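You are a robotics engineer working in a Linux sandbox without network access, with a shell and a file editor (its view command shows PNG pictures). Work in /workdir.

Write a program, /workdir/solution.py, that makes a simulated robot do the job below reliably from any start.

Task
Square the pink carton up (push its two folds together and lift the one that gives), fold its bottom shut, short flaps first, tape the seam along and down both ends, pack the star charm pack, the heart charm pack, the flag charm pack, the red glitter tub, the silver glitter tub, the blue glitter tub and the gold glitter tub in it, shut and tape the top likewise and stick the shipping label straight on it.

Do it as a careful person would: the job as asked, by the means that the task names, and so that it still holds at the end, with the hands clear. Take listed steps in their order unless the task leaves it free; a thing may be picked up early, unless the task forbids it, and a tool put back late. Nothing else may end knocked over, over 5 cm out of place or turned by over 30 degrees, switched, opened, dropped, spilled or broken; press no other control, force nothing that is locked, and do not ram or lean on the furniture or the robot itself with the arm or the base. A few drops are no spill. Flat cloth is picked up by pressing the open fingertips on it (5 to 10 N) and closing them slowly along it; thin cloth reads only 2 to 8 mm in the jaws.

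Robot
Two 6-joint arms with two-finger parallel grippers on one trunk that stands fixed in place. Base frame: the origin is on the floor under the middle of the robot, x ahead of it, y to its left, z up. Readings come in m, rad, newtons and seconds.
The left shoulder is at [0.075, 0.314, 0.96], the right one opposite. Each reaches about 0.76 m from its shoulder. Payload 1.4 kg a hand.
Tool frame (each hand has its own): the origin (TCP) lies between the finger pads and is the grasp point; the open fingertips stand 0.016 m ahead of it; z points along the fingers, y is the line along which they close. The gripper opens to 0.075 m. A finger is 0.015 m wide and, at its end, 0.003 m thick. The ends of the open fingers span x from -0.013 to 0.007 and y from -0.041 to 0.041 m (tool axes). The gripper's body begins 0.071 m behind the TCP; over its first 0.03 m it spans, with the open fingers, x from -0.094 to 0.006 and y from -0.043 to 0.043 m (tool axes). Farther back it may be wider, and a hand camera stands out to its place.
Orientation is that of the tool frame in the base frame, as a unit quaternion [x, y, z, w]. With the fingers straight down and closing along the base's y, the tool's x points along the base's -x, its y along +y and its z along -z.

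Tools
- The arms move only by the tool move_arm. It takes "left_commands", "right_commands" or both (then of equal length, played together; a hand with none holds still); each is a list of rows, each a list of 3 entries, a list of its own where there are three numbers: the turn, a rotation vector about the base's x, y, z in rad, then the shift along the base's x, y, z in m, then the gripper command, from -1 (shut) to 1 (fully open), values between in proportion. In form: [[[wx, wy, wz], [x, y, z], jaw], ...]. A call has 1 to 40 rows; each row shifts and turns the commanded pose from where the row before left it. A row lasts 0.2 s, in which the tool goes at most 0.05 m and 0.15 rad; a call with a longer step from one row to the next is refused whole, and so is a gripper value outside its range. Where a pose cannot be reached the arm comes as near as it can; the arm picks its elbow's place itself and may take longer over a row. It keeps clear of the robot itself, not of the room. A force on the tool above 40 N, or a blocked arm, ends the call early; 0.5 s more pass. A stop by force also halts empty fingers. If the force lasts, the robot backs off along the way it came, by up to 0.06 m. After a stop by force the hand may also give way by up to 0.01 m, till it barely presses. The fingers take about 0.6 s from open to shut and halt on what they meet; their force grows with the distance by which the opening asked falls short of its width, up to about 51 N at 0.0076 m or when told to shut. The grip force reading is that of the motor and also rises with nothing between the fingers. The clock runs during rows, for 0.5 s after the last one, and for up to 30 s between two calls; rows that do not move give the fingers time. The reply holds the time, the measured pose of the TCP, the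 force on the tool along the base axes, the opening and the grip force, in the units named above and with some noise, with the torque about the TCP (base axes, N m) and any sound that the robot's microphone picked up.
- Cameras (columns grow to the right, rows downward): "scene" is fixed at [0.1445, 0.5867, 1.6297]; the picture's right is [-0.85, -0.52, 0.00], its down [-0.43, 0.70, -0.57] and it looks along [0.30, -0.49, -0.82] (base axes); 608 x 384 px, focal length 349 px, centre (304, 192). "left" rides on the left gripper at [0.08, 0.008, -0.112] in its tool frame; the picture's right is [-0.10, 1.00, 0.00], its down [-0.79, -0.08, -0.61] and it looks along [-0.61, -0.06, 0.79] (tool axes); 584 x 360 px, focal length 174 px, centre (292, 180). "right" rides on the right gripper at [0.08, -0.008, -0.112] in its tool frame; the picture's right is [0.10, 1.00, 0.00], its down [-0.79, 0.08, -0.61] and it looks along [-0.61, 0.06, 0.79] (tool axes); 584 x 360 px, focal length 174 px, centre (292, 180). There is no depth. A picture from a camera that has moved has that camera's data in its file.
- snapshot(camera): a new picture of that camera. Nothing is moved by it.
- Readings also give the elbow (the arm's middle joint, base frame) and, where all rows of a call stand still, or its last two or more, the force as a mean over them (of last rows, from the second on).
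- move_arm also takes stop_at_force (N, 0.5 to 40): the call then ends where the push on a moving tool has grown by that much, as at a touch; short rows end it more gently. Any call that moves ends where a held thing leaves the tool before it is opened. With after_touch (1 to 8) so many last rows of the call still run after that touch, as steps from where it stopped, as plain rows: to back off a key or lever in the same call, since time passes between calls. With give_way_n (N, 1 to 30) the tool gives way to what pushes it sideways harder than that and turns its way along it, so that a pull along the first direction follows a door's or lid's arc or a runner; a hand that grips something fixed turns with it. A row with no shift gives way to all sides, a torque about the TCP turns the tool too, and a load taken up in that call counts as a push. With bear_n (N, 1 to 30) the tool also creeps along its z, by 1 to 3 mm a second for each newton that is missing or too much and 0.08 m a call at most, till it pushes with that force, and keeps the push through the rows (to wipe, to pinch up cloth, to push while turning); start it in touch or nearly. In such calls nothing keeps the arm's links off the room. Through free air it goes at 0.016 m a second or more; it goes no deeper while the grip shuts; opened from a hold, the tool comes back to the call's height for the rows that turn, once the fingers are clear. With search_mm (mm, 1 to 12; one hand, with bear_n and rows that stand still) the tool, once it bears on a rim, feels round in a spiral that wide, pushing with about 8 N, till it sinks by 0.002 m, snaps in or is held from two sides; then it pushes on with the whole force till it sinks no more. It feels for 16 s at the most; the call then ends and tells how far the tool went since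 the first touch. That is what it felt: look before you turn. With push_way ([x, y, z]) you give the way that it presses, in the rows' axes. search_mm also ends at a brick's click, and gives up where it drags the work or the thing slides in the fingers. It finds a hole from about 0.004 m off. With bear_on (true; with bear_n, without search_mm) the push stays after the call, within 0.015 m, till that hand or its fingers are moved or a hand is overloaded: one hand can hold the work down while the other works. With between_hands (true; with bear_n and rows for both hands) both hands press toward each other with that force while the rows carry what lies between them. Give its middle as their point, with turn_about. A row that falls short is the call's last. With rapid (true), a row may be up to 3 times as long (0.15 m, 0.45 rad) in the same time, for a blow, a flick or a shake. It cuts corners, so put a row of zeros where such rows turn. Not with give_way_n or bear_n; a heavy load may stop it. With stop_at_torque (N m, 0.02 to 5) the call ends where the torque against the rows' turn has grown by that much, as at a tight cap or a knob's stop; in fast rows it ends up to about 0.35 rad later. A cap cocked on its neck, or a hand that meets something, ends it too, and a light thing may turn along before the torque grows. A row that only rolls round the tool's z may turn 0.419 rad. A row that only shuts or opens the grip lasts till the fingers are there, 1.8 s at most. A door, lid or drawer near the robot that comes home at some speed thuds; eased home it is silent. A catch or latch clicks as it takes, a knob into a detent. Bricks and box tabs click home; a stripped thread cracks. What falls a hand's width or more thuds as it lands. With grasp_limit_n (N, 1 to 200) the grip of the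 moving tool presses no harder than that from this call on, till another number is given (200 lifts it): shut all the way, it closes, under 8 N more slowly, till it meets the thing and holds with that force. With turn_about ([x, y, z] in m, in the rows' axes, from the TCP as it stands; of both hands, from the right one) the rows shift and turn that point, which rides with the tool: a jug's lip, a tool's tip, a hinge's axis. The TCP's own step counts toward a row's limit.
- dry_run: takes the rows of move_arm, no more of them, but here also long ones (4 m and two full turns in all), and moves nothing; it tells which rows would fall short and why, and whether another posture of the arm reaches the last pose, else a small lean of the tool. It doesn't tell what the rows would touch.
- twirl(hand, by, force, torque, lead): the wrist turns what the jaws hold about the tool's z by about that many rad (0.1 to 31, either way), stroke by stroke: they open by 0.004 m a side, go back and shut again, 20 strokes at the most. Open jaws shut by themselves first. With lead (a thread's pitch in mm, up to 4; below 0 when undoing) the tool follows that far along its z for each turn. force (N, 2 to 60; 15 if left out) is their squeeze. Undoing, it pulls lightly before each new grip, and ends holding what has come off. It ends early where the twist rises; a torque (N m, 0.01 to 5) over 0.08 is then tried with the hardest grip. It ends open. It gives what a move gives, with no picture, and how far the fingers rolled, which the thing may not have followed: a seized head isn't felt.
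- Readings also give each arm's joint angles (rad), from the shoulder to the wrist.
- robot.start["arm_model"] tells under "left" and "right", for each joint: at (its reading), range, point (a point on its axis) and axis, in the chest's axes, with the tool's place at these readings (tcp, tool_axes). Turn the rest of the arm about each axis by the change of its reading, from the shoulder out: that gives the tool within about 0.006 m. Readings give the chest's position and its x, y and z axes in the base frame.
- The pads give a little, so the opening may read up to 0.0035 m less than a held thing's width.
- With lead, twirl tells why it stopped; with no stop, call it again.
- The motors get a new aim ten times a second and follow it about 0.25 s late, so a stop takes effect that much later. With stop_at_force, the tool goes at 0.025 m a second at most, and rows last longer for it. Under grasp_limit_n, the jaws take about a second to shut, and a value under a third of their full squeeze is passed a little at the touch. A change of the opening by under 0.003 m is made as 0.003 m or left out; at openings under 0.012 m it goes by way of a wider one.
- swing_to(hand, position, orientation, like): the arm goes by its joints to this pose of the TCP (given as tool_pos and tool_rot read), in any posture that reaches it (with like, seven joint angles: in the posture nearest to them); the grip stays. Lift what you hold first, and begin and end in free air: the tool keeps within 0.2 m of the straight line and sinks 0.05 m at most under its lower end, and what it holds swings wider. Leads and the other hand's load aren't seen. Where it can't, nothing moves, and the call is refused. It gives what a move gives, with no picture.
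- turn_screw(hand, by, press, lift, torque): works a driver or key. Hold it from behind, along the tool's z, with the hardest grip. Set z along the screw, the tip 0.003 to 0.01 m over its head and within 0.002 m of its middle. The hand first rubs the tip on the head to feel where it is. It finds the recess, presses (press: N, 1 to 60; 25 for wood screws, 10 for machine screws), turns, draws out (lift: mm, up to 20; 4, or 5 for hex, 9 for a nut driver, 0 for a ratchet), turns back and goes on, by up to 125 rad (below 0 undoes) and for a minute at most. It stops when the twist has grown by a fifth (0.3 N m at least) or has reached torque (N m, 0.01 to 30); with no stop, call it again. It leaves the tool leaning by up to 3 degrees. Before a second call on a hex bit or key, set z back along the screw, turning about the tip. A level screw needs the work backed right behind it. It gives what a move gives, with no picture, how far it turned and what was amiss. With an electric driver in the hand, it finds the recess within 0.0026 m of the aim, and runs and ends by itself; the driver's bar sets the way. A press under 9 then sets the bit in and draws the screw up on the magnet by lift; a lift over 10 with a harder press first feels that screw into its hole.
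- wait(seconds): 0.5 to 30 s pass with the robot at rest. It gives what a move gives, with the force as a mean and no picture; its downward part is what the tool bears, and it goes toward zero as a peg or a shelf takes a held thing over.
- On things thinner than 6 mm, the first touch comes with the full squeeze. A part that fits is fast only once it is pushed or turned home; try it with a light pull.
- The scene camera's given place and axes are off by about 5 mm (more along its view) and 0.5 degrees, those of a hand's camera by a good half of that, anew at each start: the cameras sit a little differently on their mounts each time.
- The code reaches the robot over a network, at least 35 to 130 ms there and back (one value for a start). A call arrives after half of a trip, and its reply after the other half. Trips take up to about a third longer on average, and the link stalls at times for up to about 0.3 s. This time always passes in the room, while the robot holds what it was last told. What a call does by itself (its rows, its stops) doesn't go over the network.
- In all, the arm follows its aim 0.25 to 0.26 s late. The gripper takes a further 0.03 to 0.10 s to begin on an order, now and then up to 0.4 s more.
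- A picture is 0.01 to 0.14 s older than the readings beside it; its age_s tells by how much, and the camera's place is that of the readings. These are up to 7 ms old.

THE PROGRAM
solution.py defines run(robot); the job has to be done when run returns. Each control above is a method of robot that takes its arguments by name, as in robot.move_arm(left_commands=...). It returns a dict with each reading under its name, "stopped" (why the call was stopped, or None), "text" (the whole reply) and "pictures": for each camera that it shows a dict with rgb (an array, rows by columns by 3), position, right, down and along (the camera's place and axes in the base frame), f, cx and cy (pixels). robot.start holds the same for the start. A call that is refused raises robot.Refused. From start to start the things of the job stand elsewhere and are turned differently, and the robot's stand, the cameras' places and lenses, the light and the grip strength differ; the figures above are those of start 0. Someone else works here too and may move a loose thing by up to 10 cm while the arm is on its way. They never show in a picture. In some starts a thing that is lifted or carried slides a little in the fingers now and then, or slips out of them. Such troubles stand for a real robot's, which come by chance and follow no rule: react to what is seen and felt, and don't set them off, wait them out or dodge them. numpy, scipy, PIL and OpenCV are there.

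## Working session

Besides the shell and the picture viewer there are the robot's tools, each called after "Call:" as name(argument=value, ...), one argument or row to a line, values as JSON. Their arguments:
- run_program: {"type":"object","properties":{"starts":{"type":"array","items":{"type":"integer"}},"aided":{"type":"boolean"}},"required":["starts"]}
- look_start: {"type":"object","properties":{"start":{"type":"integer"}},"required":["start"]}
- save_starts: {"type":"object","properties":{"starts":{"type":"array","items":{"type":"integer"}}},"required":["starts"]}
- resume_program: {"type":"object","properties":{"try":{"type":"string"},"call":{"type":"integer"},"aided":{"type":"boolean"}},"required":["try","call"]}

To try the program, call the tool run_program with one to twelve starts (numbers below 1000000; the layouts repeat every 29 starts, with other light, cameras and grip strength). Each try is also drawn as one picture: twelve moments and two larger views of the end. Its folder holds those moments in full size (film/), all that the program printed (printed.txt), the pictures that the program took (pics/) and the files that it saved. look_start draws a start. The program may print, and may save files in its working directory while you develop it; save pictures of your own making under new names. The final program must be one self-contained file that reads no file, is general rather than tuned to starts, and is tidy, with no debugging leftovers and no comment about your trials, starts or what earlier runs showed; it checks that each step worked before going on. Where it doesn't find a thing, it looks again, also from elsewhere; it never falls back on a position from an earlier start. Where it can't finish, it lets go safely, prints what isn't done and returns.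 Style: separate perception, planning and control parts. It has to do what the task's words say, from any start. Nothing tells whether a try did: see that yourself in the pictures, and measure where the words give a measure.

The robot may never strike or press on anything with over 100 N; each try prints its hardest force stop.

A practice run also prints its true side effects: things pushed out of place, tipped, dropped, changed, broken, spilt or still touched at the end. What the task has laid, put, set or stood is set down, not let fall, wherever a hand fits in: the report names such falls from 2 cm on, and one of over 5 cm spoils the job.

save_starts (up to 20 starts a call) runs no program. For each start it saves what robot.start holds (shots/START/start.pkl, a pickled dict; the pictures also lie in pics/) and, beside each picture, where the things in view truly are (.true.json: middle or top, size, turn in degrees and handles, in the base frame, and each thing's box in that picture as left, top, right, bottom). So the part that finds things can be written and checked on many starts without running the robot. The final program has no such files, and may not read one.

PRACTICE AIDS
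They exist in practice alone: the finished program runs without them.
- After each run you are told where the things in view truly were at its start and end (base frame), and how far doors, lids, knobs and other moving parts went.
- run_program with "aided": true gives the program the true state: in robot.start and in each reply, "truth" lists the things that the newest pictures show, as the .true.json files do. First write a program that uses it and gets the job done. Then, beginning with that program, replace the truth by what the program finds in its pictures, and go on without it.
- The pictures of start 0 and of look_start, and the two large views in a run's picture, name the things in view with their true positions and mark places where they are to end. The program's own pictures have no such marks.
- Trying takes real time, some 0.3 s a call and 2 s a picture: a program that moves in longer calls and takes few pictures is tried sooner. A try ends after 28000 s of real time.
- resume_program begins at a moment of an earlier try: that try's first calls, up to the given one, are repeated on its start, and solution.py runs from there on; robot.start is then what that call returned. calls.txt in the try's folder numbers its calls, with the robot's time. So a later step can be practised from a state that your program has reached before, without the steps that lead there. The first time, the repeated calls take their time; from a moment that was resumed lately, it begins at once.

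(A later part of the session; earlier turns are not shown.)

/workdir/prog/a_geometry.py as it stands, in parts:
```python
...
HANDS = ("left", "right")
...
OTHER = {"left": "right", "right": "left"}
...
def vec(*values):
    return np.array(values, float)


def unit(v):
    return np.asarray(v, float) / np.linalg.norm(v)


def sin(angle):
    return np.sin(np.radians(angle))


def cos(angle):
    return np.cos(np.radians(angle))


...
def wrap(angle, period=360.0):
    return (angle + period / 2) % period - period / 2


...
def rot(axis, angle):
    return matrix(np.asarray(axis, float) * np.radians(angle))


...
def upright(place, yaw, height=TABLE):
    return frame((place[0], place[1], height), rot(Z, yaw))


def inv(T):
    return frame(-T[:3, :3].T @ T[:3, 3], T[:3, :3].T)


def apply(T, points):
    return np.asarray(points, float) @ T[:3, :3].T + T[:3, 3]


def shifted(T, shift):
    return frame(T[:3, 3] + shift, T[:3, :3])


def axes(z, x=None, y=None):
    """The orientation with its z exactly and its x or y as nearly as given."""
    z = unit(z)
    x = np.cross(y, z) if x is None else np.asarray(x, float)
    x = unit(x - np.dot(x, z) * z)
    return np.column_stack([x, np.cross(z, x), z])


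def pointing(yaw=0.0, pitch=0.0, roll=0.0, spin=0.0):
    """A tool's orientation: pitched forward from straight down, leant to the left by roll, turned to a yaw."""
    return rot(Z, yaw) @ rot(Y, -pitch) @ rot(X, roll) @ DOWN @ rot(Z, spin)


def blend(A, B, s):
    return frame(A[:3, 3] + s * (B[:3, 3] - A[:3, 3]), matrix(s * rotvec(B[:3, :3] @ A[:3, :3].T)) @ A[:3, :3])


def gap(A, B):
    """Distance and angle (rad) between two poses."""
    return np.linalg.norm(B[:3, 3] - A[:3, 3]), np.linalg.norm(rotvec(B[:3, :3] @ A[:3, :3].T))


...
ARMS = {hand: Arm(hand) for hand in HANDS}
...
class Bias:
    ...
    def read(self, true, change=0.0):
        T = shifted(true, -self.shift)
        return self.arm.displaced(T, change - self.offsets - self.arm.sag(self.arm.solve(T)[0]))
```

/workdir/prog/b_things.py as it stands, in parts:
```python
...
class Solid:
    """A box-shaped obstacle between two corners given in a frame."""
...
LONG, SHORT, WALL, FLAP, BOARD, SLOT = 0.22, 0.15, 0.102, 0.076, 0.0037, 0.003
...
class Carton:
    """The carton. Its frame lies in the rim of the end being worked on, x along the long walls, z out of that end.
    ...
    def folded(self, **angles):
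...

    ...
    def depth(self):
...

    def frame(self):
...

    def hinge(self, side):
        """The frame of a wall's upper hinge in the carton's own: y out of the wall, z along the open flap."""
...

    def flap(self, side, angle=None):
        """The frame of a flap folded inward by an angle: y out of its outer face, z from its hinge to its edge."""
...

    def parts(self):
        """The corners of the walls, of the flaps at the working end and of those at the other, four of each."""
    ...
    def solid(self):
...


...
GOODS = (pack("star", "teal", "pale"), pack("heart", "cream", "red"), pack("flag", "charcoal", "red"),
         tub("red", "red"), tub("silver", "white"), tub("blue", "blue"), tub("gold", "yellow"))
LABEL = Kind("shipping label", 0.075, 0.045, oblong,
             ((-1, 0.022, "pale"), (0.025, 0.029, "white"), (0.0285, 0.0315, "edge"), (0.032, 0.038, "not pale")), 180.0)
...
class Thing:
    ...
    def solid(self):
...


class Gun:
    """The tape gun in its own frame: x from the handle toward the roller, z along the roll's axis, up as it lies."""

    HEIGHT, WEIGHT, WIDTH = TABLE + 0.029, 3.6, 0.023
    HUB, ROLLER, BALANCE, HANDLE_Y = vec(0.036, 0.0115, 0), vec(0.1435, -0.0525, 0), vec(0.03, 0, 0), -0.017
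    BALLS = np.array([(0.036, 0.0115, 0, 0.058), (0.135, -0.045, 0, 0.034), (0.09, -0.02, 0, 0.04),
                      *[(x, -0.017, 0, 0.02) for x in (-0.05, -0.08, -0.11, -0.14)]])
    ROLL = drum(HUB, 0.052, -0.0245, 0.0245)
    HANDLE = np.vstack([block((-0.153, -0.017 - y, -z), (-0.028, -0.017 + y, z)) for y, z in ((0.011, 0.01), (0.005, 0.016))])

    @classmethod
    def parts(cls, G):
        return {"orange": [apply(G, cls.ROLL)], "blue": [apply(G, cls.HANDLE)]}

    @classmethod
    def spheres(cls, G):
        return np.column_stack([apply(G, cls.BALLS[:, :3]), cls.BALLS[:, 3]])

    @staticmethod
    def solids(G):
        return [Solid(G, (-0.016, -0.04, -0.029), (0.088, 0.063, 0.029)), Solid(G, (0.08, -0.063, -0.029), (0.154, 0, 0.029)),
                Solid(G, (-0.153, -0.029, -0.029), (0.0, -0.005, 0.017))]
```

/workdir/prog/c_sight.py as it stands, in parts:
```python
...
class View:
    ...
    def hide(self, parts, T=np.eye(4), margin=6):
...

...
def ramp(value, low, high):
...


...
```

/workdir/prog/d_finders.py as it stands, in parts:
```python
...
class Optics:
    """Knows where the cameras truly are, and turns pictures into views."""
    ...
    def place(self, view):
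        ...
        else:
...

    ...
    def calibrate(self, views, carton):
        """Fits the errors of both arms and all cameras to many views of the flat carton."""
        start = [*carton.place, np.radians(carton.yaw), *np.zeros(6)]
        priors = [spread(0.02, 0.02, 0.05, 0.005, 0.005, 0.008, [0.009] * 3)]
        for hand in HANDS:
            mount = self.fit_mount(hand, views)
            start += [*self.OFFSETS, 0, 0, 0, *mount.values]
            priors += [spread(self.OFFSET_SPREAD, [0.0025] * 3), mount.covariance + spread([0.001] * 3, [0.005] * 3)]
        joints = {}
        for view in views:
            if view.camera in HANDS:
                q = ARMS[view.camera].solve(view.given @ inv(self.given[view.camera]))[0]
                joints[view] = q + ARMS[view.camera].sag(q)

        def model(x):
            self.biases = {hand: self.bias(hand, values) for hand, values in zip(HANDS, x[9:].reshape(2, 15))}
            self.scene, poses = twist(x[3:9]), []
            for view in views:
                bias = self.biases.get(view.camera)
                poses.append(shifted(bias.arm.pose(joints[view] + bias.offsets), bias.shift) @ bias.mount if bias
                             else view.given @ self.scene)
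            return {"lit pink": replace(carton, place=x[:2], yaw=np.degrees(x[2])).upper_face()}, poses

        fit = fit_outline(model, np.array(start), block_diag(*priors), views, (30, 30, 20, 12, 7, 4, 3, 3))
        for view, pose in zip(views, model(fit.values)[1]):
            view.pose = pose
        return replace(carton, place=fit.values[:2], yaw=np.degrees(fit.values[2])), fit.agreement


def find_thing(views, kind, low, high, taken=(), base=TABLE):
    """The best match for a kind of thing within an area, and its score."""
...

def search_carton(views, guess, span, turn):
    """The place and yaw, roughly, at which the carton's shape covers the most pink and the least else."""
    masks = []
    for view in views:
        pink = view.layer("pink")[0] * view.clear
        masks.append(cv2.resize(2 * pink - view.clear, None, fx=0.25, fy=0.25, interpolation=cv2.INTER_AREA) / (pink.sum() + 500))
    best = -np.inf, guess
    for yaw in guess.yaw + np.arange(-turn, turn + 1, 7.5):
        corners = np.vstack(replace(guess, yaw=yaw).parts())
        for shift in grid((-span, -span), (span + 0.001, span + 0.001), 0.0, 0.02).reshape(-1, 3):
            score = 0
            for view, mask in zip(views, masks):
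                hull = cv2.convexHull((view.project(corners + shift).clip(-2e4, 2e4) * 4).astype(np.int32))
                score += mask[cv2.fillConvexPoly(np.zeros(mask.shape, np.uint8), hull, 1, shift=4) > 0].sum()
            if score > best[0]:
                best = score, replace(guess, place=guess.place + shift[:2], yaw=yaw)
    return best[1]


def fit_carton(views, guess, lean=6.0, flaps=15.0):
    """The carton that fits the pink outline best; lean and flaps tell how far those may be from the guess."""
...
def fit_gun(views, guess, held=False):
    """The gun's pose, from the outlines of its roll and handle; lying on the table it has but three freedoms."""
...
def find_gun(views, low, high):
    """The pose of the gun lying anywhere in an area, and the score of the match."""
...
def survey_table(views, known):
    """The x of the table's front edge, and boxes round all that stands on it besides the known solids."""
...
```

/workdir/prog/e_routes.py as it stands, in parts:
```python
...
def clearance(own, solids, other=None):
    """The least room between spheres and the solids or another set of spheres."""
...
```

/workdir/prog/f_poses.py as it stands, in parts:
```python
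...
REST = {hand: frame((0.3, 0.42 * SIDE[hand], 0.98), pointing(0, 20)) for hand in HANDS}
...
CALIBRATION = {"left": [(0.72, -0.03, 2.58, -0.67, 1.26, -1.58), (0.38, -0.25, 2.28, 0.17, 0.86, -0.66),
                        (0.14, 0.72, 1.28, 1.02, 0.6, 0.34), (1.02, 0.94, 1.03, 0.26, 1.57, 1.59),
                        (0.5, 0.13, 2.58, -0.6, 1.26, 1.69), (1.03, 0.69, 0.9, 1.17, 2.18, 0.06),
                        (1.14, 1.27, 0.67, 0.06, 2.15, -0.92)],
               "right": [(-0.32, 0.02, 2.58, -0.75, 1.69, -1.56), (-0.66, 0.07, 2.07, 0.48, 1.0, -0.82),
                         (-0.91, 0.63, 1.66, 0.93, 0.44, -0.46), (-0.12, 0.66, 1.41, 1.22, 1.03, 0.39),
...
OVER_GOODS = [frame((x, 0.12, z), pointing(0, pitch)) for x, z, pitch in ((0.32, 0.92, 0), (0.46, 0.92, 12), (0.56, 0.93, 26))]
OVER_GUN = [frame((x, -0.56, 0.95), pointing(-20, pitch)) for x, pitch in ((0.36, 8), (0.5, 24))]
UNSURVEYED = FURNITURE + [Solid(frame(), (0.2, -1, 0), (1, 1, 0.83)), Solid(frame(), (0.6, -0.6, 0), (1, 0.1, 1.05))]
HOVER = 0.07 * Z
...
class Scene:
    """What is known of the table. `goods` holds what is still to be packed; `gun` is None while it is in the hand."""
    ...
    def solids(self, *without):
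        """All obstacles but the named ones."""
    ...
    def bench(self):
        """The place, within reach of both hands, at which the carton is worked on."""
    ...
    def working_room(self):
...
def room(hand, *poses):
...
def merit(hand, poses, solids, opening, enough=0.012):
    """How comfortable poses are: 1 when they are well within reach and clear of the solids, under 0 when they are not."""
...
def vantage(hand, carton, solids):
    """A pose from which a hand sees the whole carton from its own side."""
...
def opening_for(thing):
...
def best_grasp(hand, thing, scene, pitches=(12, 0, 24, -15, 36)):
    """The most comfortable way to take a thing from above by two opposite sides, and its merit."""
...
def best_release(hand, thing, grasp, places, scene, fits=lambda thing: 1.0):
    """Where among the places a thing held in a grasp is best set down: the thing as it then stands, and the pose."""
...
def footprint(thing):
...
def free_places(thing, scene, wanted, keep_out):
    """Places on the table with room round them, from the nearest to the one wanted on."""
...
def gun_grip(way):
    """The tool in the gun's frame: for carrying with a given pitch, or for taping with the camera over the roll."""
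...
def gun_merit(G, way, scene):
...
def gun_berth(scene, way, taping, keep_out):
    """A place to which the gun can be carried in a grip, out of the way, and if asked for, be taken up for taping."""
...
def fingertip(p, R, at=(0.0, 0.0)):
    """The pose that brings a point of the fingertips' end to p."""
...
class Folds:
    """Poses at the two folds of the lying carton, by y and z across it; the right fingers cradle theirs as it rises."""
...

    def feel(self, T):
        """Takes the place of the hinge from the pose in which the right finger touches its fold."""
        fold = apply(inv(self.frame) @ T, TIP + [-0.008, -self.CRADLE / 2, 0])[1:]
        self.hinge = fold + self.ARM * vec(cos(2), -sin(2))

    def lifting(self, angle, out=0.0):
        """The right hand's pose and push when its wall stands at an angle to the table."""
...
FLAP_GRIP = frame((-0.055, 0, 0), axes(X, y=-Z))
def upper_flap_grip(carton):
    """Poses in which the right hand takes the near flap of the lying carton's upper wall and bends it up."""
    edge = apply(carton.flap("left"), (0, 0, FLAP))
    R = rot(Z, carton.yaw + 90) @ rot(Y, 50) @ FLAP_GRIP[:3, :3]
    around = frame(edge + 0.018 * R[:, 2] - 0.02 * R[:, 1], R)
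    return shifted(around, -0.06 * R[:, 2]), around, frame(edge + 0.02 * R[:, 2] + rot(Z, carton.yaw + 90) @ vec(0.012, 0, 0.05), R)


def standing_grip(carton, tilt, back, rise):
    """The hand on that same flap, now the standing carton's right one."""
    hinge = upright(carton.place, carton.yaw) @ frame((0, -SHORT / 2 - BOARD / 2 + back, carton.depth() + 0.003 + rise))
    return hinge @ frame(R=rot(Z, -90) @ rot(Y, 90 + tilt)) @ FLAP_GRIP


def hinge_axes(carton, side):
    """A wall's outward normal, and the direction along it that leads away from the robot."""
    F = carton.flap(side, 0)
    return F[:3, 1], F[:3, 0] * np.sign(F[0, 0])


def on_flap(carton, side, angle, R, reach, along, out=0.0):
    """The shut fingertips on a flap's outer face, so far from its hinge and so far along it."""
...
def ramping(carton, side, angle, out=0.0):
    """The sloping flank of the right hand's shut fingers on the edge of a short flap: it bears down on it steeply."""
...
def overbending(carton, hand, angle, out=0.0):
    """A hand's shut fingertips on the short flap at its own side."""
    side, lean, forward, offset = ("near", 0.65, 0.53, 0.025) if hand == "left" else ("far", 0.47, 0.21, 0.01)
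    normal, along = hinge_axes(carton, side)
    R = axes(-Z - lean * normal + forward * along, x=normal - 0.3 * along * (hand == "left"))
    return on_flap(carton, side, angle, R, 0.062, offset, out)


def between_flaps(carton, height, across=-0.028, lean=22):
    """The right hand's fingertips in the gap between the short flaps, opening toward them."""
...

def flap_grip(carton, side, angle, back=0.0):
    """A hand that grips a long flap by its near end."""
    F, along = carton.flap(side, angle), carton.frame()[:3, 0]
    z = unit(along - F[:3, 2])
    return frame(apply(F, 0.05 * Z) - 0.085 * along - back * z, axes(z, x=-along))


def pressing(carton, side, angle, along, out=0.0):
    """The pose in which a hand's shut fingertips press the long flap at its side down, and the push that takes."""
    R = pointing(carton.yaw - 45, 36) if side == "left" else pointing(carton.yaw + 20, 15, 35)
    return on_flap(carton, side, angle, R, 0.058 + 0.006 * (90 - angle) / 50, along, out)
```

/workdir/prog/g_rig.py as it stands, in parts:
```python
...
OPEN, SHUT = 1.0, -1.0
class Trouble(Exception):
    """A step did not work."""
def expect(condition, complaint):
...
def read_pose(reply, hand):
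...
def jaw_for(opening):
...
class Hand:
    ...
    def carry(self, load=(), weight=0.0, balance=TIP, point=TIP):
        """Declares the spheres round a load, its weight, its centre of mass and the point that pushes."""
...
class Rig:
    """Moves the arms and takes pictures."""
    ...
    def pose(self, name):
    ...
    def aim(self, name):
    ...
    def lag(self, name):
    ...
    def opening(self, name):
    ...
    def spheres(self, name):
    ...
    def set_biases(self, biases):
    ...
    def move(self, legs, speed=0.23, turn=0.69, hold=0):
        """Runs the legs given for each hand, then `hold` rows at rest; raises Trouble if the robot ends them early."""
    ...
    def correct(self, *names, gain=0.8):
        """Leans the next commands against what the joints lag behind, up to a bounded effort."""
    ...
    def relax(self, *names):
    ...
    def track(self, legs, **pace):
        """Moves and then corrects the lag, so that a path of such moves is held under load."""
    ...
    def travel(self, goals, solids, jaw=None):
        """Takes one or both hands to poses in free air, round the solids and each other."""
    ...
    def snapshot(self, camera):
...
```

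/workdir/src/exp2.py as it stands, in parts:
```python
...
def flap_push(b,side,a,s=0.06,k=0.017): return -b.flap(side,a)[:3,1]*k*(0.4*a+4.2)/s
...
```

```bash
cd /workdir; python3 - <<'E'
s=open('prog/f_poses.py').read()
s=s.replace('''    z = unit(along - F[:3, 2])
''','''    z = sin(55) * along - cos(55) * F[:3, 2]
''').replace('''def flap_grip(carton, side, angle, back=0.0):
    """A hand that grips a long flap by its near end."""
    F, along = carton.flap(side, angle), carton.frame()[:3, 0]''','''def flap_grip(carton, angle, back=0.0):
    """The left hand gripping the long flap at its side by the near end."""
    F, along = carton.flap("left", angle), carton.frame()[:3, 0]''')
s=s.replace('("far", 0.47, 0.21, 0.01)','("far", 0.47, 0.32, 0.01)')
a=s.index('def pressing(')
s=s[:a]+'''def flap_push(carton, side, angle):
    """The force that holds a long flap at an angle against the spring of its crease."""
    return -carton.flap(side, angle)[:3, 1] * max(0.0, 0.113 * angle + 1.2)


def pressing(carton, side, angle, along, out=0.0):
    """A hand's shut fingertips on the long flap at its own side."""
    R = pointing(carton.yaw - 18, 40) if side == "left" else pointing(carton.yaw + 15, 20, np.interp(angle, [0, 90], [42, 35]))
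    return on_flap(carton, side, angle, R, np.interp(angle, [40, 90], [0.063, 0.058]), along, out)


def astride(carton, along, height=0.0):
    """The left hand's open fingertips on both long flaps of the shut end."""
    return carton.frame() @ fingertip((along, 0, BOARD / 2 + height), pointing(-12, 34), (0.007, 0))
'''
s=s.replace('''    hinge = upright(carton.place, carton.yaw) @ frame((0, -SHORT / 2 - BOARD / 2 + back, carton.depth() + 0.003 + rise))
    return hinge @ frame(R=rot(Z, -90) @ rot(Y, 90 + tilt)) @ FLAP_GRIP''','''    hinge = carton.frame() @ frame((0, inward - SHORT / 2 - BOARD / 2, 0.003 + rise))
    return hinge @ frame(R=rot(Z, -90) @ rot(Y, 90 + flare)) @ FLAP_GRIP''').replace('def standing_grip(carton, tilt, back, rise):','def standing_grip(carton, flare, inward, rise):')
s=s.replace('''def shifted_unused''','')
open('prog/f_poses.py','w').write(s)
s=open('prog/a_geometry.py').read()
s=s.replace('''def axes(z, x=None''','''def backed(T, distance):
    """A tool's pose drawn back along its own z."""
    return shifted(T, -distance * T[:3, 2])


def axes(z, x=None''')
open('prog/a_geometry.py','w').write(s)
E
cat > prog/h_eyes.py <<'E'
from g_rig import *

# ---------------------------------------------------------------------------------------------------------------------
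# Looking: moving the cameras to where they can see, and keeping the scene up to date
# ---------------------------------------------------------------------------------------------------------------------

GOODS_AREA, LABEL_AREA, GUN_AREA = ((0.22, -0.35), (0.8, 0.45)), ((0.45, -0.2), (0.85, 0.35)), ((0.25, -0.85), (0.78, -0.25))


class Eyes:
    def __init__(self, rig, optics):
        self.rig, self.optics, self.scene = rig, optics, None

    def view(self, camera):
        arms = np.vstack([self.rig.spheres(hand) for hand in HANDS if hand != camera])
        return self.optics.view(camera, self.rig.snapshot(camera), self.rig.opening(camera) if camera in HANDS else 0, arms)

    def tour(self, hand, poses, solids):
        views = []
        for T in poses:
            self.rig.travel({hand: T}, solids, OPEN)
            views.append(self.view(hand))
        self.rig.travel({hand: REST[hand]}, solids)
        return views

    def survey(self):
        """Calibrates the arms on the flat carton and finds everything."""
        self.rig.travel(REST, UNSURVEYED, OPEN)
        views = [self.view("scene")]
        for hand, above in zip(HANDS, (OVER_GOODS, OVER_GUN)):
            views += self.tour(hand, [ARMS[hand].pose(vec(*q)) for q in CALIBRATION[hand]] + above, UNSURVEYED)
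        guess = search_carton(views[:1], Carton(vec(0.45, -0.18), -90, 88, standing=False), 0.18, 30)
        carton, agreement = self.optics.calibrate(views, fit_carton(views[:1], guess, 0, 0)[0])
        expect(agreement > 0.7, "the flat carton is not found")
        self.rig.set_biases(self.optics.biases)
        gun, score = find_gun(views, *GUN_AREA)
        expect(score > 0.5, "the tape gun is not found")
        label, score = find_thing(views, LABEL, *LABEL_AREA)
        expect(score > 0.5, "the shipping label is not found")
        goods = find_goods(views, GOODS, *GOODS_AREA, [label.place])
        known = [carton.solid(), *Gun.solids(gun), *(thing.solid() for thing in goods.values())]
        front, clutter = survey_table(views, known)
        self.scene = Scene(carton, goods, gun, label, front, clutter + [feeder(label)])
        return self.scene

    def carton(self, guess, hands=HANDS, lean=6.0, flaps=12.0):
        """Looks at the carton with the fixed camera and from the given hands, which go to where they see it well."""
        scene = self.scene
        scene.carton = guess
        self.rig.travel({hand: vantage(hand, guess, scene.solids()) for hand in hands}, scene.solids())
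        views = [self.view(camera) for camera in ("scene", *hands)]
        carton, fit = fit_carton(views, guess, lean, flaps)
        if fit.agreement < 0.75:
            other = fit_carton(views, search_carton(views, guess, 0.12, 30), lean, flaps)
            carton, fit = max((carton, fit), other, key=lambda found: found[1].count)
        expect(fit.agreement > 0.5, "the carton is not seen as it should be")
        scene.carton = carton
        return carton

    def carton_stayed(self, *hands):
        """Whether the carton is still where it was, as seen from where the hands are now."""
        before = self.scene.carton
        carton, fit = fit_carton([self.view(camera) for camera in ("scene", *hands)], before, 0, 3)
        return fit.agreement > 0.5 and np.linalg.norm(carton.place - before.place) < 0.012

    def goods(self, kinds):
        """Looks the table over for goods whose place is not known."""
        scene = self.scene
        for kind in kinds:
            scene.goods.pop(kind, None)
        self.rig.travel(REST, scene.solids())
        views = [self.view("scene")]
        for hand, poses in (("left", OVER_GOODS), ("right", [vantage("right", scene.carton, scene.solids())])):
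            views += self.tour(hand, [T for T in poses if merit(hand, [T], scene.solids(), 0.075) > 0.5], scene.solids())
            for view in views:
                view.hide(scene.carton.parts(), margin=2)
            taken = [thing.place for thing in (scene.label, *scene.goods.values())]
            scene.goods.update(find_goods(views, [kind for kind in kinds if kind not in scene.goods], *GOODS_AREA, taken))
            if all(kind in scene.goods for kind in kinds):
                return
        raise Trouble("not all the goods are found")

    def thing(self, hand, thing):
        """A thing as a hand above it sees it, or None if it isn't there."""
        taken = [other.place for other in self.scene.goods.values() if other.kind != thing.kind]
        seen, score = find_thing([self.view(hand)], thing.kind, thing.place - 0.02, thing.place + 0.02, taken)
        turn = wrap(seen.yaw - thing.yaw, thing.kind.symmetry) if thing.kind.symmetry else 0.0
        return replace(seen, yaw=thing.yaw + turn) if score > 0.6 else None

    def gun(self):
        """Looks for the gun anywhere on its side of the table."""
        scene = self.scene
        gun, score = find_gun(self.tour("right", OVER_GUN, scene.solids()), *GUN_AREA)
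        expect(score > 0.5, "the tape gun is not found")
        scene.gun = gun
E
cat > prog/i_carry.py <<'E'
from h_eyes import *

# ---------------------------------------------------------------------------------------------------------------------
# Control: taking things up and setting them down
# ---------------------------------------------------------------------------------------------------------------------


class Worker:
    """What all the skills share: the arms, the cameras and what is known of the table."""

    def __init__(self, rig, eyes):
        self.rig, self.eyes = rig, eyes

    @property
    def scene(self):
        return self.eyes.scene

    def go(self, goals, jaw=None):
        self.rig.travel(goals, self.scene.solids(), jaw)
        self.rig.correct(*goals)

    def descend(self, hand, T):
        self.rig.track({hand: shifted(T, 0.025 * Z)}, speed=0.15)
        self.rig.track({hand: shifted(T, 0.005 * Z)}, speed=0.06)
        self.rig.move({hand: T}, speed=0.04)

    def grip(self, hand, jaw, low, high, what):
        self.rig.move({hand: jaw}, hold=3)
        expect(low < self.rig.opening(hand) < high, f"the {hand} hand missed {what}")

    def let_go(self, hand, jaw, away):
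        self.rig.hands[hand].carry()
        self.rig.relax(hand)
        self.rig.move({hand: jaw}, hold=2)
        self.rig.move({hand: away}, speed=0.15)


class Porter(Worker):
    """Carries the goods about."""

    def take(self, hand, kind, choose):
        """Lifts a thing in the grasp that choose(thing) gives; returns the thing as it stood, and the grasp."""
        for _ in range(4):
            thing = self.scene.goods[kind]
            T = choose(thing)
            self.go({hand: shifted(T, HOVER)}, jaw_for(opening_for(thing)))
            seen = self.eyes.thing(hand, thing)
            if seen is None:
                self.eyes.goods([kind])
                continue
            self.scene.goods[kind] = seen
            if np.linalg.norm(seen.place - thing.place) < 0.015 and abs(seen.yaw - thing.yaw) < 12:
                break
        else:
            raise Trouble(f"the {kind.name} is not where it was seen")
        T = upright(seen.place, seen.yaw) @ inv(upright(thing.place, thing.yaw)) @ T
        self.descend(hand, T)
        width = 2 * kind.half
        self.grip(hand, jaw_for(width - 0.0055), width - 0.0045, width + 0.005, f"the {kind.name}")
        self.rig.hands[hand].carry([(0, 0, 0.002, 1.3 * kind.half)], 0.3)
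        del self.scene.goods[kind]
        self.rig.move({hand: shifted(T, 0.05 * Z)}, speed=0.15)
        return seen, T

    def shift(self, kind, wanted, keep_out, fits=lambda thing: 1.0):
        """Sets a thing down on the table as near as can be to the place wanted."""
        scene = self.scene
        hand = "left" if best_grasp("left", scene.goods[kind], scene)[1] > 0.35 else "right"
        self.go({OTHER[hand]: REST[OTHER[hand]]})

        def choose(thing):
            T, value = best_grasp(hand, thing, scene)
            expect(value > 0, f"the {kind.name} can't be reached")
            return T

        thing, T = self.take(hand, kind, choose)
        there, release = best_release(hand, thing, T, free_places(thing, scene, wanted, keep_out)[:60], scene, fits)
        there, release = (thing, T) if there is None else (there, release)
        self.go({hand: shifted(release, 0.05 * Z)})
        self.descend(hand, release)
        self.let_go(hand, jaw_for(opening_for(thing)), shifted(release, HOVER))
        scene.goods[kind] = there
        seen = self.eyes.thing(hand, there)
        if seen is None:
            self.eyes.goods([kind])
        else:
            scene.goods[kind] = seen

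    def clear(self, keep_out):
        """Moves the goods out of the given solids."""
        scene = self.scene
        missing = [kind for kind in GOODS if kind not in scene.goods]
        if missing:
            self.eyes.goods(missing)
        for _ in range(2 * len(GOODS)):
            inside = [thing for thing in scene.goods.values() if clearance(footprint(thing), keep_out) < 0]
            if not inside:
                return
            thing = max(inside, key=lambda thing: thing.place[1])
            self.shift(thing.kind, vec(min(thing.place[0], 0.5), 0.14), keep_out)
        raise Trouble("the goods stay in the way")


class Gunner(Worker):
    """Handles the tape gun with the right hand. `held` is the tool's pose in the gun's frame."""

    held = None

    def way_to(self, G):
        return max((15, 30, 0), key=lambda pitch: gun_merit(G, pitch, self.scene))

    def take(self, way):
        scene, grip = self.scene, gun_grip(way)
        for _ in range(4):
            before = scene.gun
            self.go({"right": shifted(before @ grip, HOVER)}, jaw_for(0.06))
            seen, fit = fit_gun([self.eyes.view("right")], before)
            if fit.agreement < 0.5:
                self.eyes.gun()
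                continue
            scene.gun = seen
            if gap(seen, before)[0] < 0.015:
                break
        else:
            raise Trouble("the tape gun is not where it was seen")
        self.descend("right", seen @ grip)
        self.grip("right", SHUT, Gun.WIDTH - 0.006, Gun.WIDTH + 0.005, "the tape gun")
        self.hold(shifted(grip, (inv(seen) @ self.rig.pose("right") - grip)[:3, 3] * [1, 0, 1]))
        scene.gun = None
        self.rig.move({"right": shifted(seen @ grip, 0.04 * Z)}, speed=0.1)

    def hold(self, held, share=1.0):
        self.held = held
        self.rig.hands["right"].carry(Gun.spheres(inv(held)), share * Gun.WEIGHT, *apply(inv(held), [Gun.BALANCE, Gun.ROLLER]))

    def put(self, G):
        T = G @ self.held
        self.go({"right": shifted(T, 0.04 * Z)})
        self.rig.track({"right": shifted(T, 0.012 * Z)}, speed=0.08)
        self.hold(self.held, 0.4)
        self.rig.move({"right": T}, speed=0.03, hold=1)
        self.hold(self.held, 0.0)
        self.rig.relax("right")
        self.rig.move({"right": T})
        self.let_go("right", jaw_for(0.06), shifted(T, HOVER))
        self.held, self.scene.gun = None, G
        seen, fit = fit_gun([self.eyes.view("right")], G)
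        if fit.agreement < 0.5:
            self.eyes.gun()
        else:
            self.scene.gun = seen

    def carry_to(self, G):
        self.take(self.way_to(self.scene.gun))
        self.put(G)

    def make_room(self, keep_out):
        """Lays the gun out of the way; if it can be done, so that it is ready for taping."""
        scene = self.scene
        if clearance(Gun.spheres(scene.gun), keep_out) < 0:
            way = self.way_to(scene.gun)
            berth = gun_berth(scene, way, True, keep_out)
            berth = gun_berth(scene, way, False, keep_out) if berth is None else berth
            expect(berth is not None, "there is no room for the tape gun")
            self.carry_to(berth)
E
cat > prog/j_folds.py <<'E'
from i_carry import *

# ---------------------------------------------------------------------------------------------------------------------
# Control: squaring the carton up, standing it and folding its flaps
# ---------------------------------------------------------------------------------------------------------------------

ACROSS, SLANT, ASTRIDE = -85.0, -35.0, 0.062


class Folder(Worker):
    """Works on the open carton. Short flaps are folded while it stands ACROSS the table, long ones at a SLANT."""

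    def square(self):
        rig, carton = self.rig, self.scene.carton
        folds = Folds(carton)
        left, right = folds.left(Folds.LEFT + 0.01, 0.0), folds.right(Folds.RIGHT - 0.012, 0.005)
        angles = [angle for angle in (7, 12, 20, 30, 45, 60, 75, 90, 100) if angle > 90 - carton.lean]
        flat = carton.lean > 80
        ready = shifted(right, HOVER) if flat else folds.lifting(90 - carton.lean, 0.05)[0]
        rig.move({"left": SHUT, "right": jaw_for(Folds.CRADLE)})
        self.go({"left": shifted(left, HOVER), "right": ready})
        expect(self.eyes.carton_stayed(*HANDS), "the carton has moved")
        rig.track({"left": shifted(left, 0.02 * Z), "right": shifted(right, 0.02 * Z) if flat else ready}, speed=0.12)
        rig.move({"left": shifted(left, -0.008 * Z), "right": shifted(right, -0.008 * Z) if flat else ready}, speed=0.04, hold=1)
        left, inward = rig.pose("left"), -folds.across
        if flat:
            right = shifted(right, rig.lag("right")[2] * Z - 0.008 * Z + 0.024 * folds.across)
            rig.move({"left": (left, -8 * Z), "right": right}, speed=0.05)
            rig.move({"left": (left, 8 * (inward - Z)), "right": (right, -8 * inward)}, speed=0.05, hold=1)
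            left = rig.pose("left")
            folds.feel(rig.pose("right"))
            expect(abs(folds.hinge[0] + LONG / 2) < 0.022, "the fingers missed the carton's folds")
            rig.move({"left": (left, 20 * inward - 10 * Z), "right": folds.lifting(2)}, speed=0.05)
        for first in range(0, len(angles), 2):
            lifts = [folds.lifting(angle) for angle in angles[first:first + 2]]
            rig.move({"left": [(left, -(push @ inward) * inward - 8 * Z) for _, push in lifts], "right": lifts}, speed=0.1)
        rig.move({"right": folds.lifting(108)})
        rig.relax("left")
        rig.move({"left": [shifted(left, 0.012 * (Z - inward)), shifted(left, 0.08 * (Z - inward))]})
        rig.move({"right": [folds.lifting(angle) for angle in (120, 130, 138)]}, speed=0.1)
        rig.move({"right": [folds.lifting(120), folds.lifting(100)[0], shifted(folds.lifting(85)[0], 0.035 * (Z + inward))]}, speed=0.15)
        expect(abs(self.eyes.carton(replace(carton, lean=6.0), lean=15).lean) < 20, "the carton did not stay square")

    def stand(self):
        """Stands the squared carton on its top flaps, so that its bottom is up."""
        rig, lying = self.rig, self.scene.carton
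        before, around, bent = upper_flap_grip(lying)
        self.go({"left": REST["left"], "right": before}, OPEN)
        expect(self.eyes.carton_stayed("right"), "the carton has moved")
        rig.track({"right": around}, speed=0.1)
        rig.move({"right": [(blend(around, bent, 0.5), 0.0), (bent, SHUT)]}, speed=0.04)
        self.grip("right", SHUT, 0.0005, 0.008, "the carton's flap")
        rig.relax("right")
        goal = Carton(self.scene.bench(), ACROSS, lying.lean).folded(right=-20)
        raised, over, down = shifted(bent, 0.1 * Z), standing_grip(goal, 17, 0.03, 0.055), standing_grip(goal, 15, 0, 0.005)
        rig.move({"right": raised}, speed=0.12)
        rig.track({"right": [frame((raised[:3, 3] + over[:3, 3]) / 2 + [-0.03, 0, 0.04], pointing(0, 30, -10)), over]})
        rig.move({"right": down}, speed=0.04, hold=1)
        self.let_go("right", 0.0, backed(down, 0.04))
        self.eyes.carton(goal, lean=12)

    def ramp_down(self, side):
        """Starts a short flap off, bearing on it so steeply that the open carton neither slides nor folds flat."""
        rig, carton = self.rig, self.scene.carton
        start = max(0.0, carton.angle(side))
        ready = shifted(ramping(carton, side, start), 0.012 * Z + 0.004 * hinge_axes(carton, side)[0])
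        self.go({"right": shifted(ready, 0.015 * Z)}, SHUT)
        rig.track({"right": ready})
        for angle in (15, 30, 45, 60):
            rig.track({"right": ramping(carton, side, max(angle, start))})
        rig.relax("right")
        rig.move({"right": [ramping(carton, side, 35, 0.002), shifted(ramping(carton, side, 20, 0.006), 0.03 * Z)]}, speed=0.12)
        self.scene.carton = carton.folded(**{side: 30.0})

    def fold_short_flaps(self):
        """Bends both short flaps far inward at once, so that they stay nearly shut."""
        rig, carton = self.rig, self.scene.carton
        if not carton.floored and min(carton.angle("near"), carton.angle("far")) < 18:
            self.go({"left": REST["left"]})
            for side in ("near", "far"):
                self.ramp_down(side)
            carton = self.eyes.carton(self.scene.carton)
        starts = dict(zip(HANDS, (carton.angle("near"), carton.angle("far"))))
        self.go({hand: shifted(overbending(carton, hand, starts[hand], 0.02), 0.03 * Z) for hand in HANDS}, SHUT)
        rig.track({hand: overbending(carton, hand, starts[hand], 0.012) for hand in HANDS})
        for angle in (15, 30, 45, 60, 75, 90, 105, 120, 132, 140):
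            if angle > min(starts.values()):
                rig.track({hand: overbending(carton, hand, max(angle, starts[hand] + 5)) for hand in HANDS})
        rig.relax()
        rig.move({hand: [overbending(carton, hand, *at) for at in ((115, 0.002), (80, 0.006), (50, 0.02), (20, 0.03))] for hand in HANDS},
                 speed=0.12)
        carton = self.eyes.carton(carton.folded(near=77, far=77), flaps=(10, 10, 15, 15))
        expect(min(carton.angle("near"), carton.angle("far")) > 55, "a short flap sprang back")

    def spread(self):
        """Holds both short flaps down with the open right fingers, and by them steers the carton to its slant."""
        rig, carton = self.rig, self.scene.carton
        self.go({"right": between_flaps(carton, 0.085, 0.0, 25)}, 0.2)
        rig.track({"right": [between_flaps(carton, 0.035), between_flaps(carton, 0.0)]}, speed=0.1)
        rig.move({"right": jaw_for(0.066)}, hold=1)
        rig.move({"right": [(between_flaps(carton, -0.02), -12 * Z), (between_flaps(carton, -0.046), -10 * Z)]}, speed=0.04, hold=1)
        goal = replace(carton, place=self.scene.bench(), yaw=SLANT)
        rig.relax("right")
        rig.track({"right": [between_flaps(partway(carton, goal, s), -0.032) for s in np.linspace(0, 1, 5)]}, speed=0.07, turn=0.4)
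        rig.move({"right": between_flaps(goal, -0.044)}, speed=0.05, hold=1)
        self.eyes.carton(goal.folded(near=105, far=105), ["left"], flaps=(8, 8, 0, 0))

    def fold_long_flaps(self):
        """Leaves the left hand holding both long flaps shut."""
        rig = self.rig
        self.spread()
        carton = self.scene.carton
        start = carton.angle("left")
        self.go({"left": flap_grip(carton, start, 0.075)}, 0.2)
        rig.track({"left": flap_grip(carton, start)}, speed=0.1)
        rig.move({"left": flap_grip(carton, start)})
        self.grip("left", SHUT, 0.0005, 0.008, "the long flap")
        for angle in (15, 30, 45):
            rig.track({"left": flap_grip(carton, max(angle, start))})
        rig.relax("right")
        rig.move({"right": [0.0, 0.0, 0.0, between_flaps(carton, 0.03, -0.035, 20), between_flaps(carton, 0.09, -0.045, 25)]})
        self.go({"right": vantage("right", carton, self.scene.solids())})
        for angle in (58, 72):
            rig.track({"left": flap_grip(carton, angle)})
        rig.relax("left")
        rig.move({"left": flap_grip(carton, 39)})
        self.let_go("left", -0.3, flap_grip(carton, 39, 0.075))
        carton = self.eyes.carton(carton.folded(left=36, near=82, far=82), flaps=(12, 8, 3, 3))
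        self.press_long_flaps(carton)

    def press_long_flaps(self, carton):
        rig, starts = self.rig, {side: carton.angle(side) for side in HANDS}
        along = {"left": -0.03, "right": 0.0}
        self.go({side: shifted(pressing(carton, side, starts[side], along[side], 0.035), 0.02 * Z) for side in HANDS}, SHUT)
        rig.track({side: pressing(carton, side, starts[side], along[side], 0.012) for side in HANDS})
        for angle in (starts["left"] + 12, 60, 75, 90):
            force = np.linalg.norm(flap_push(carton, "left", angle)) * ramp(angle - starts["left"], 0, 30)
            rig.track({"left": (pressing(carton, "left", angle, along["left"]), -force * Z)})
        holding = rig.aim("left"), rig.hands["left"].push
        for angle in (-10, 5, 20, 35, 50, 65, 78, 90):
            push = flap_push(carton, "right", angle) * ramp(angle - starts["right"], 0, 15)
            rig.track({"right": (pressing(carton, "right", max(angle, starts["right"]), along["right"]), push),
                       "left": (holding[0], holding[1] - 0.5 * push * [1, 1, 0])})
        self.scene.carton = carton.folded(left=90, right=90, near=90, far=90)
        rig.relax("left")
        rig.move({"left": (pressing(carton, "left", 90, -0.06), -5 * Z)}, speed=0.06)
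        rig.move({"left": [(astride(carton, -0.075, 0.002), jaw_for(ASTRIDE), -3 * Z), (astride(carton, -0.075), -11 * Z)]}, speed=0.03, hold=2)
        rig.relax("right")
        rig.move({"right": pressing(carton, "right", 90, along["right"], 0.06)})
        rig.correct("left")
        rig.move({"left": (astride(carton, -0.075), -11 * Z)})
        carton = self.eyes.carton(self.scene.carton, ["right"], flaps=(8, 8, 0, 0))
        expect(min(carton.angle("left"), carton.angle("right")) > 75, "a long flap sprang up")
E
cat > prog/z_job.py <<'E'
from j_folds import *

# ---------------------------------------------------------------------------------------------------------------------
# The job
# ---------------------------------------------------------------------------------------------------------------------


class Job:
    def __init__(self, robot):
        optics = Optics(robot.start["pictures"], {hand: read_pose(robot.start, hand) for hand in HANDS})
        self.rig = Rig(robot, optics.biases)
        self.eyes = Eyes(self.rig, optics)
        self.porter, self.gunner, self.folder = (skill(self.rig, self.eyes) for skill in (Porter, Gunner, Folder))
        self.gun_home = None

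    def steps(self):
        return [("find the things", self.survey),
                ("lay the gun aside", self.gun_aside),
                ("make room", self.make_room),
                ("square the carton up", self.folder.square),
                ("stand it bottom up", self.folder.stand),
                ("fold the bottom's short flaps", self.folder.fold_short_flaps),
                ("fold the bottom's long flaps", self.folder.fold_long_flaps)]

    def survey(self):
        self.gun_home = self.eyes.survey().gun

    def keep_out(self):
        scene = self.eyes.scene
        return [scene.working_room(), *Folds(scene.carton).room()]

    def gun_aside(self):
        self.gunner.make_room(self.keep_out())

    def make_room(self):
        self.porter.clear(self.keep_out())
E
python3 - <<'E'
s=open('/workdir/prog/f_poses.py').read()
s=s.replace('''    def feel(self, T):''','''    def room(self):
        """What the two hands take up beside the folds."""
        return [Solid(self.frame, (-0.12, 0.0, 0), (0.07, self.LEFT + 0.075, 0.1)),
                Solid(self.frame, (-0.11, self.RIGHT - 0.085, 0), (0.06, 0.0, 0.1))]

    def feel(self, T):''')
s=s.replace('''def hinge_axes(''','''def partway(carton, goal, s):
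    return replace(carton, place=carton.place + s * (goal.place - carton.place), yaw=carton.yaw + s * (goal.yaw - carton.yaw))


def hinge_axes(''')
s=s.replace('''    return shifted(around, -0.06 * R[:, 2]), around,''','''    return backed(around, 0.06), around,''')
open('/workdir/prog/f_poses.py','w').write(s)
s=open('/workdir/prog/b_things.py').read()
s=s.replace('''class Gun:
''','''def feeder(label):
    """The box that holds the label out toward the robot."""
    return Solid(upright(label.place, wrap(label.yaw, 180)), (-0.025, -0.06, 0), (0.1, 0.06, LABEL.height))


class Gun:
''')
open('/workdir/prog/b_things.py','w').write(s)
s=open('/workdir/prog/d_finders.py').read()
s=s.replace('''def search_carton(''','''def find_goods(views, kinds, low, high, taken):
    """Those of the goods that are found in an area; the silver tub comes last, as the other tubs' rims resemble it."""
    found = {}
    for kind in sorted(kinds, key=lambda kind: "silver" in kind.name):
        thing, score = find_thing(views, kind, low, high, taken + [other.place for other in found.values()])
        if score > 0.62:
            found[kind] = thing
    return found


def search_carton(''')
s=s.replace('''        for view, pose in zip(views, model(fit.values)[1]):''','''        for view, pose in zip(views, model(fit.values)[1]):''')
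open('/workdir/prog/d_finders.py','w').write(s)
E
```

```text
(no output)
```

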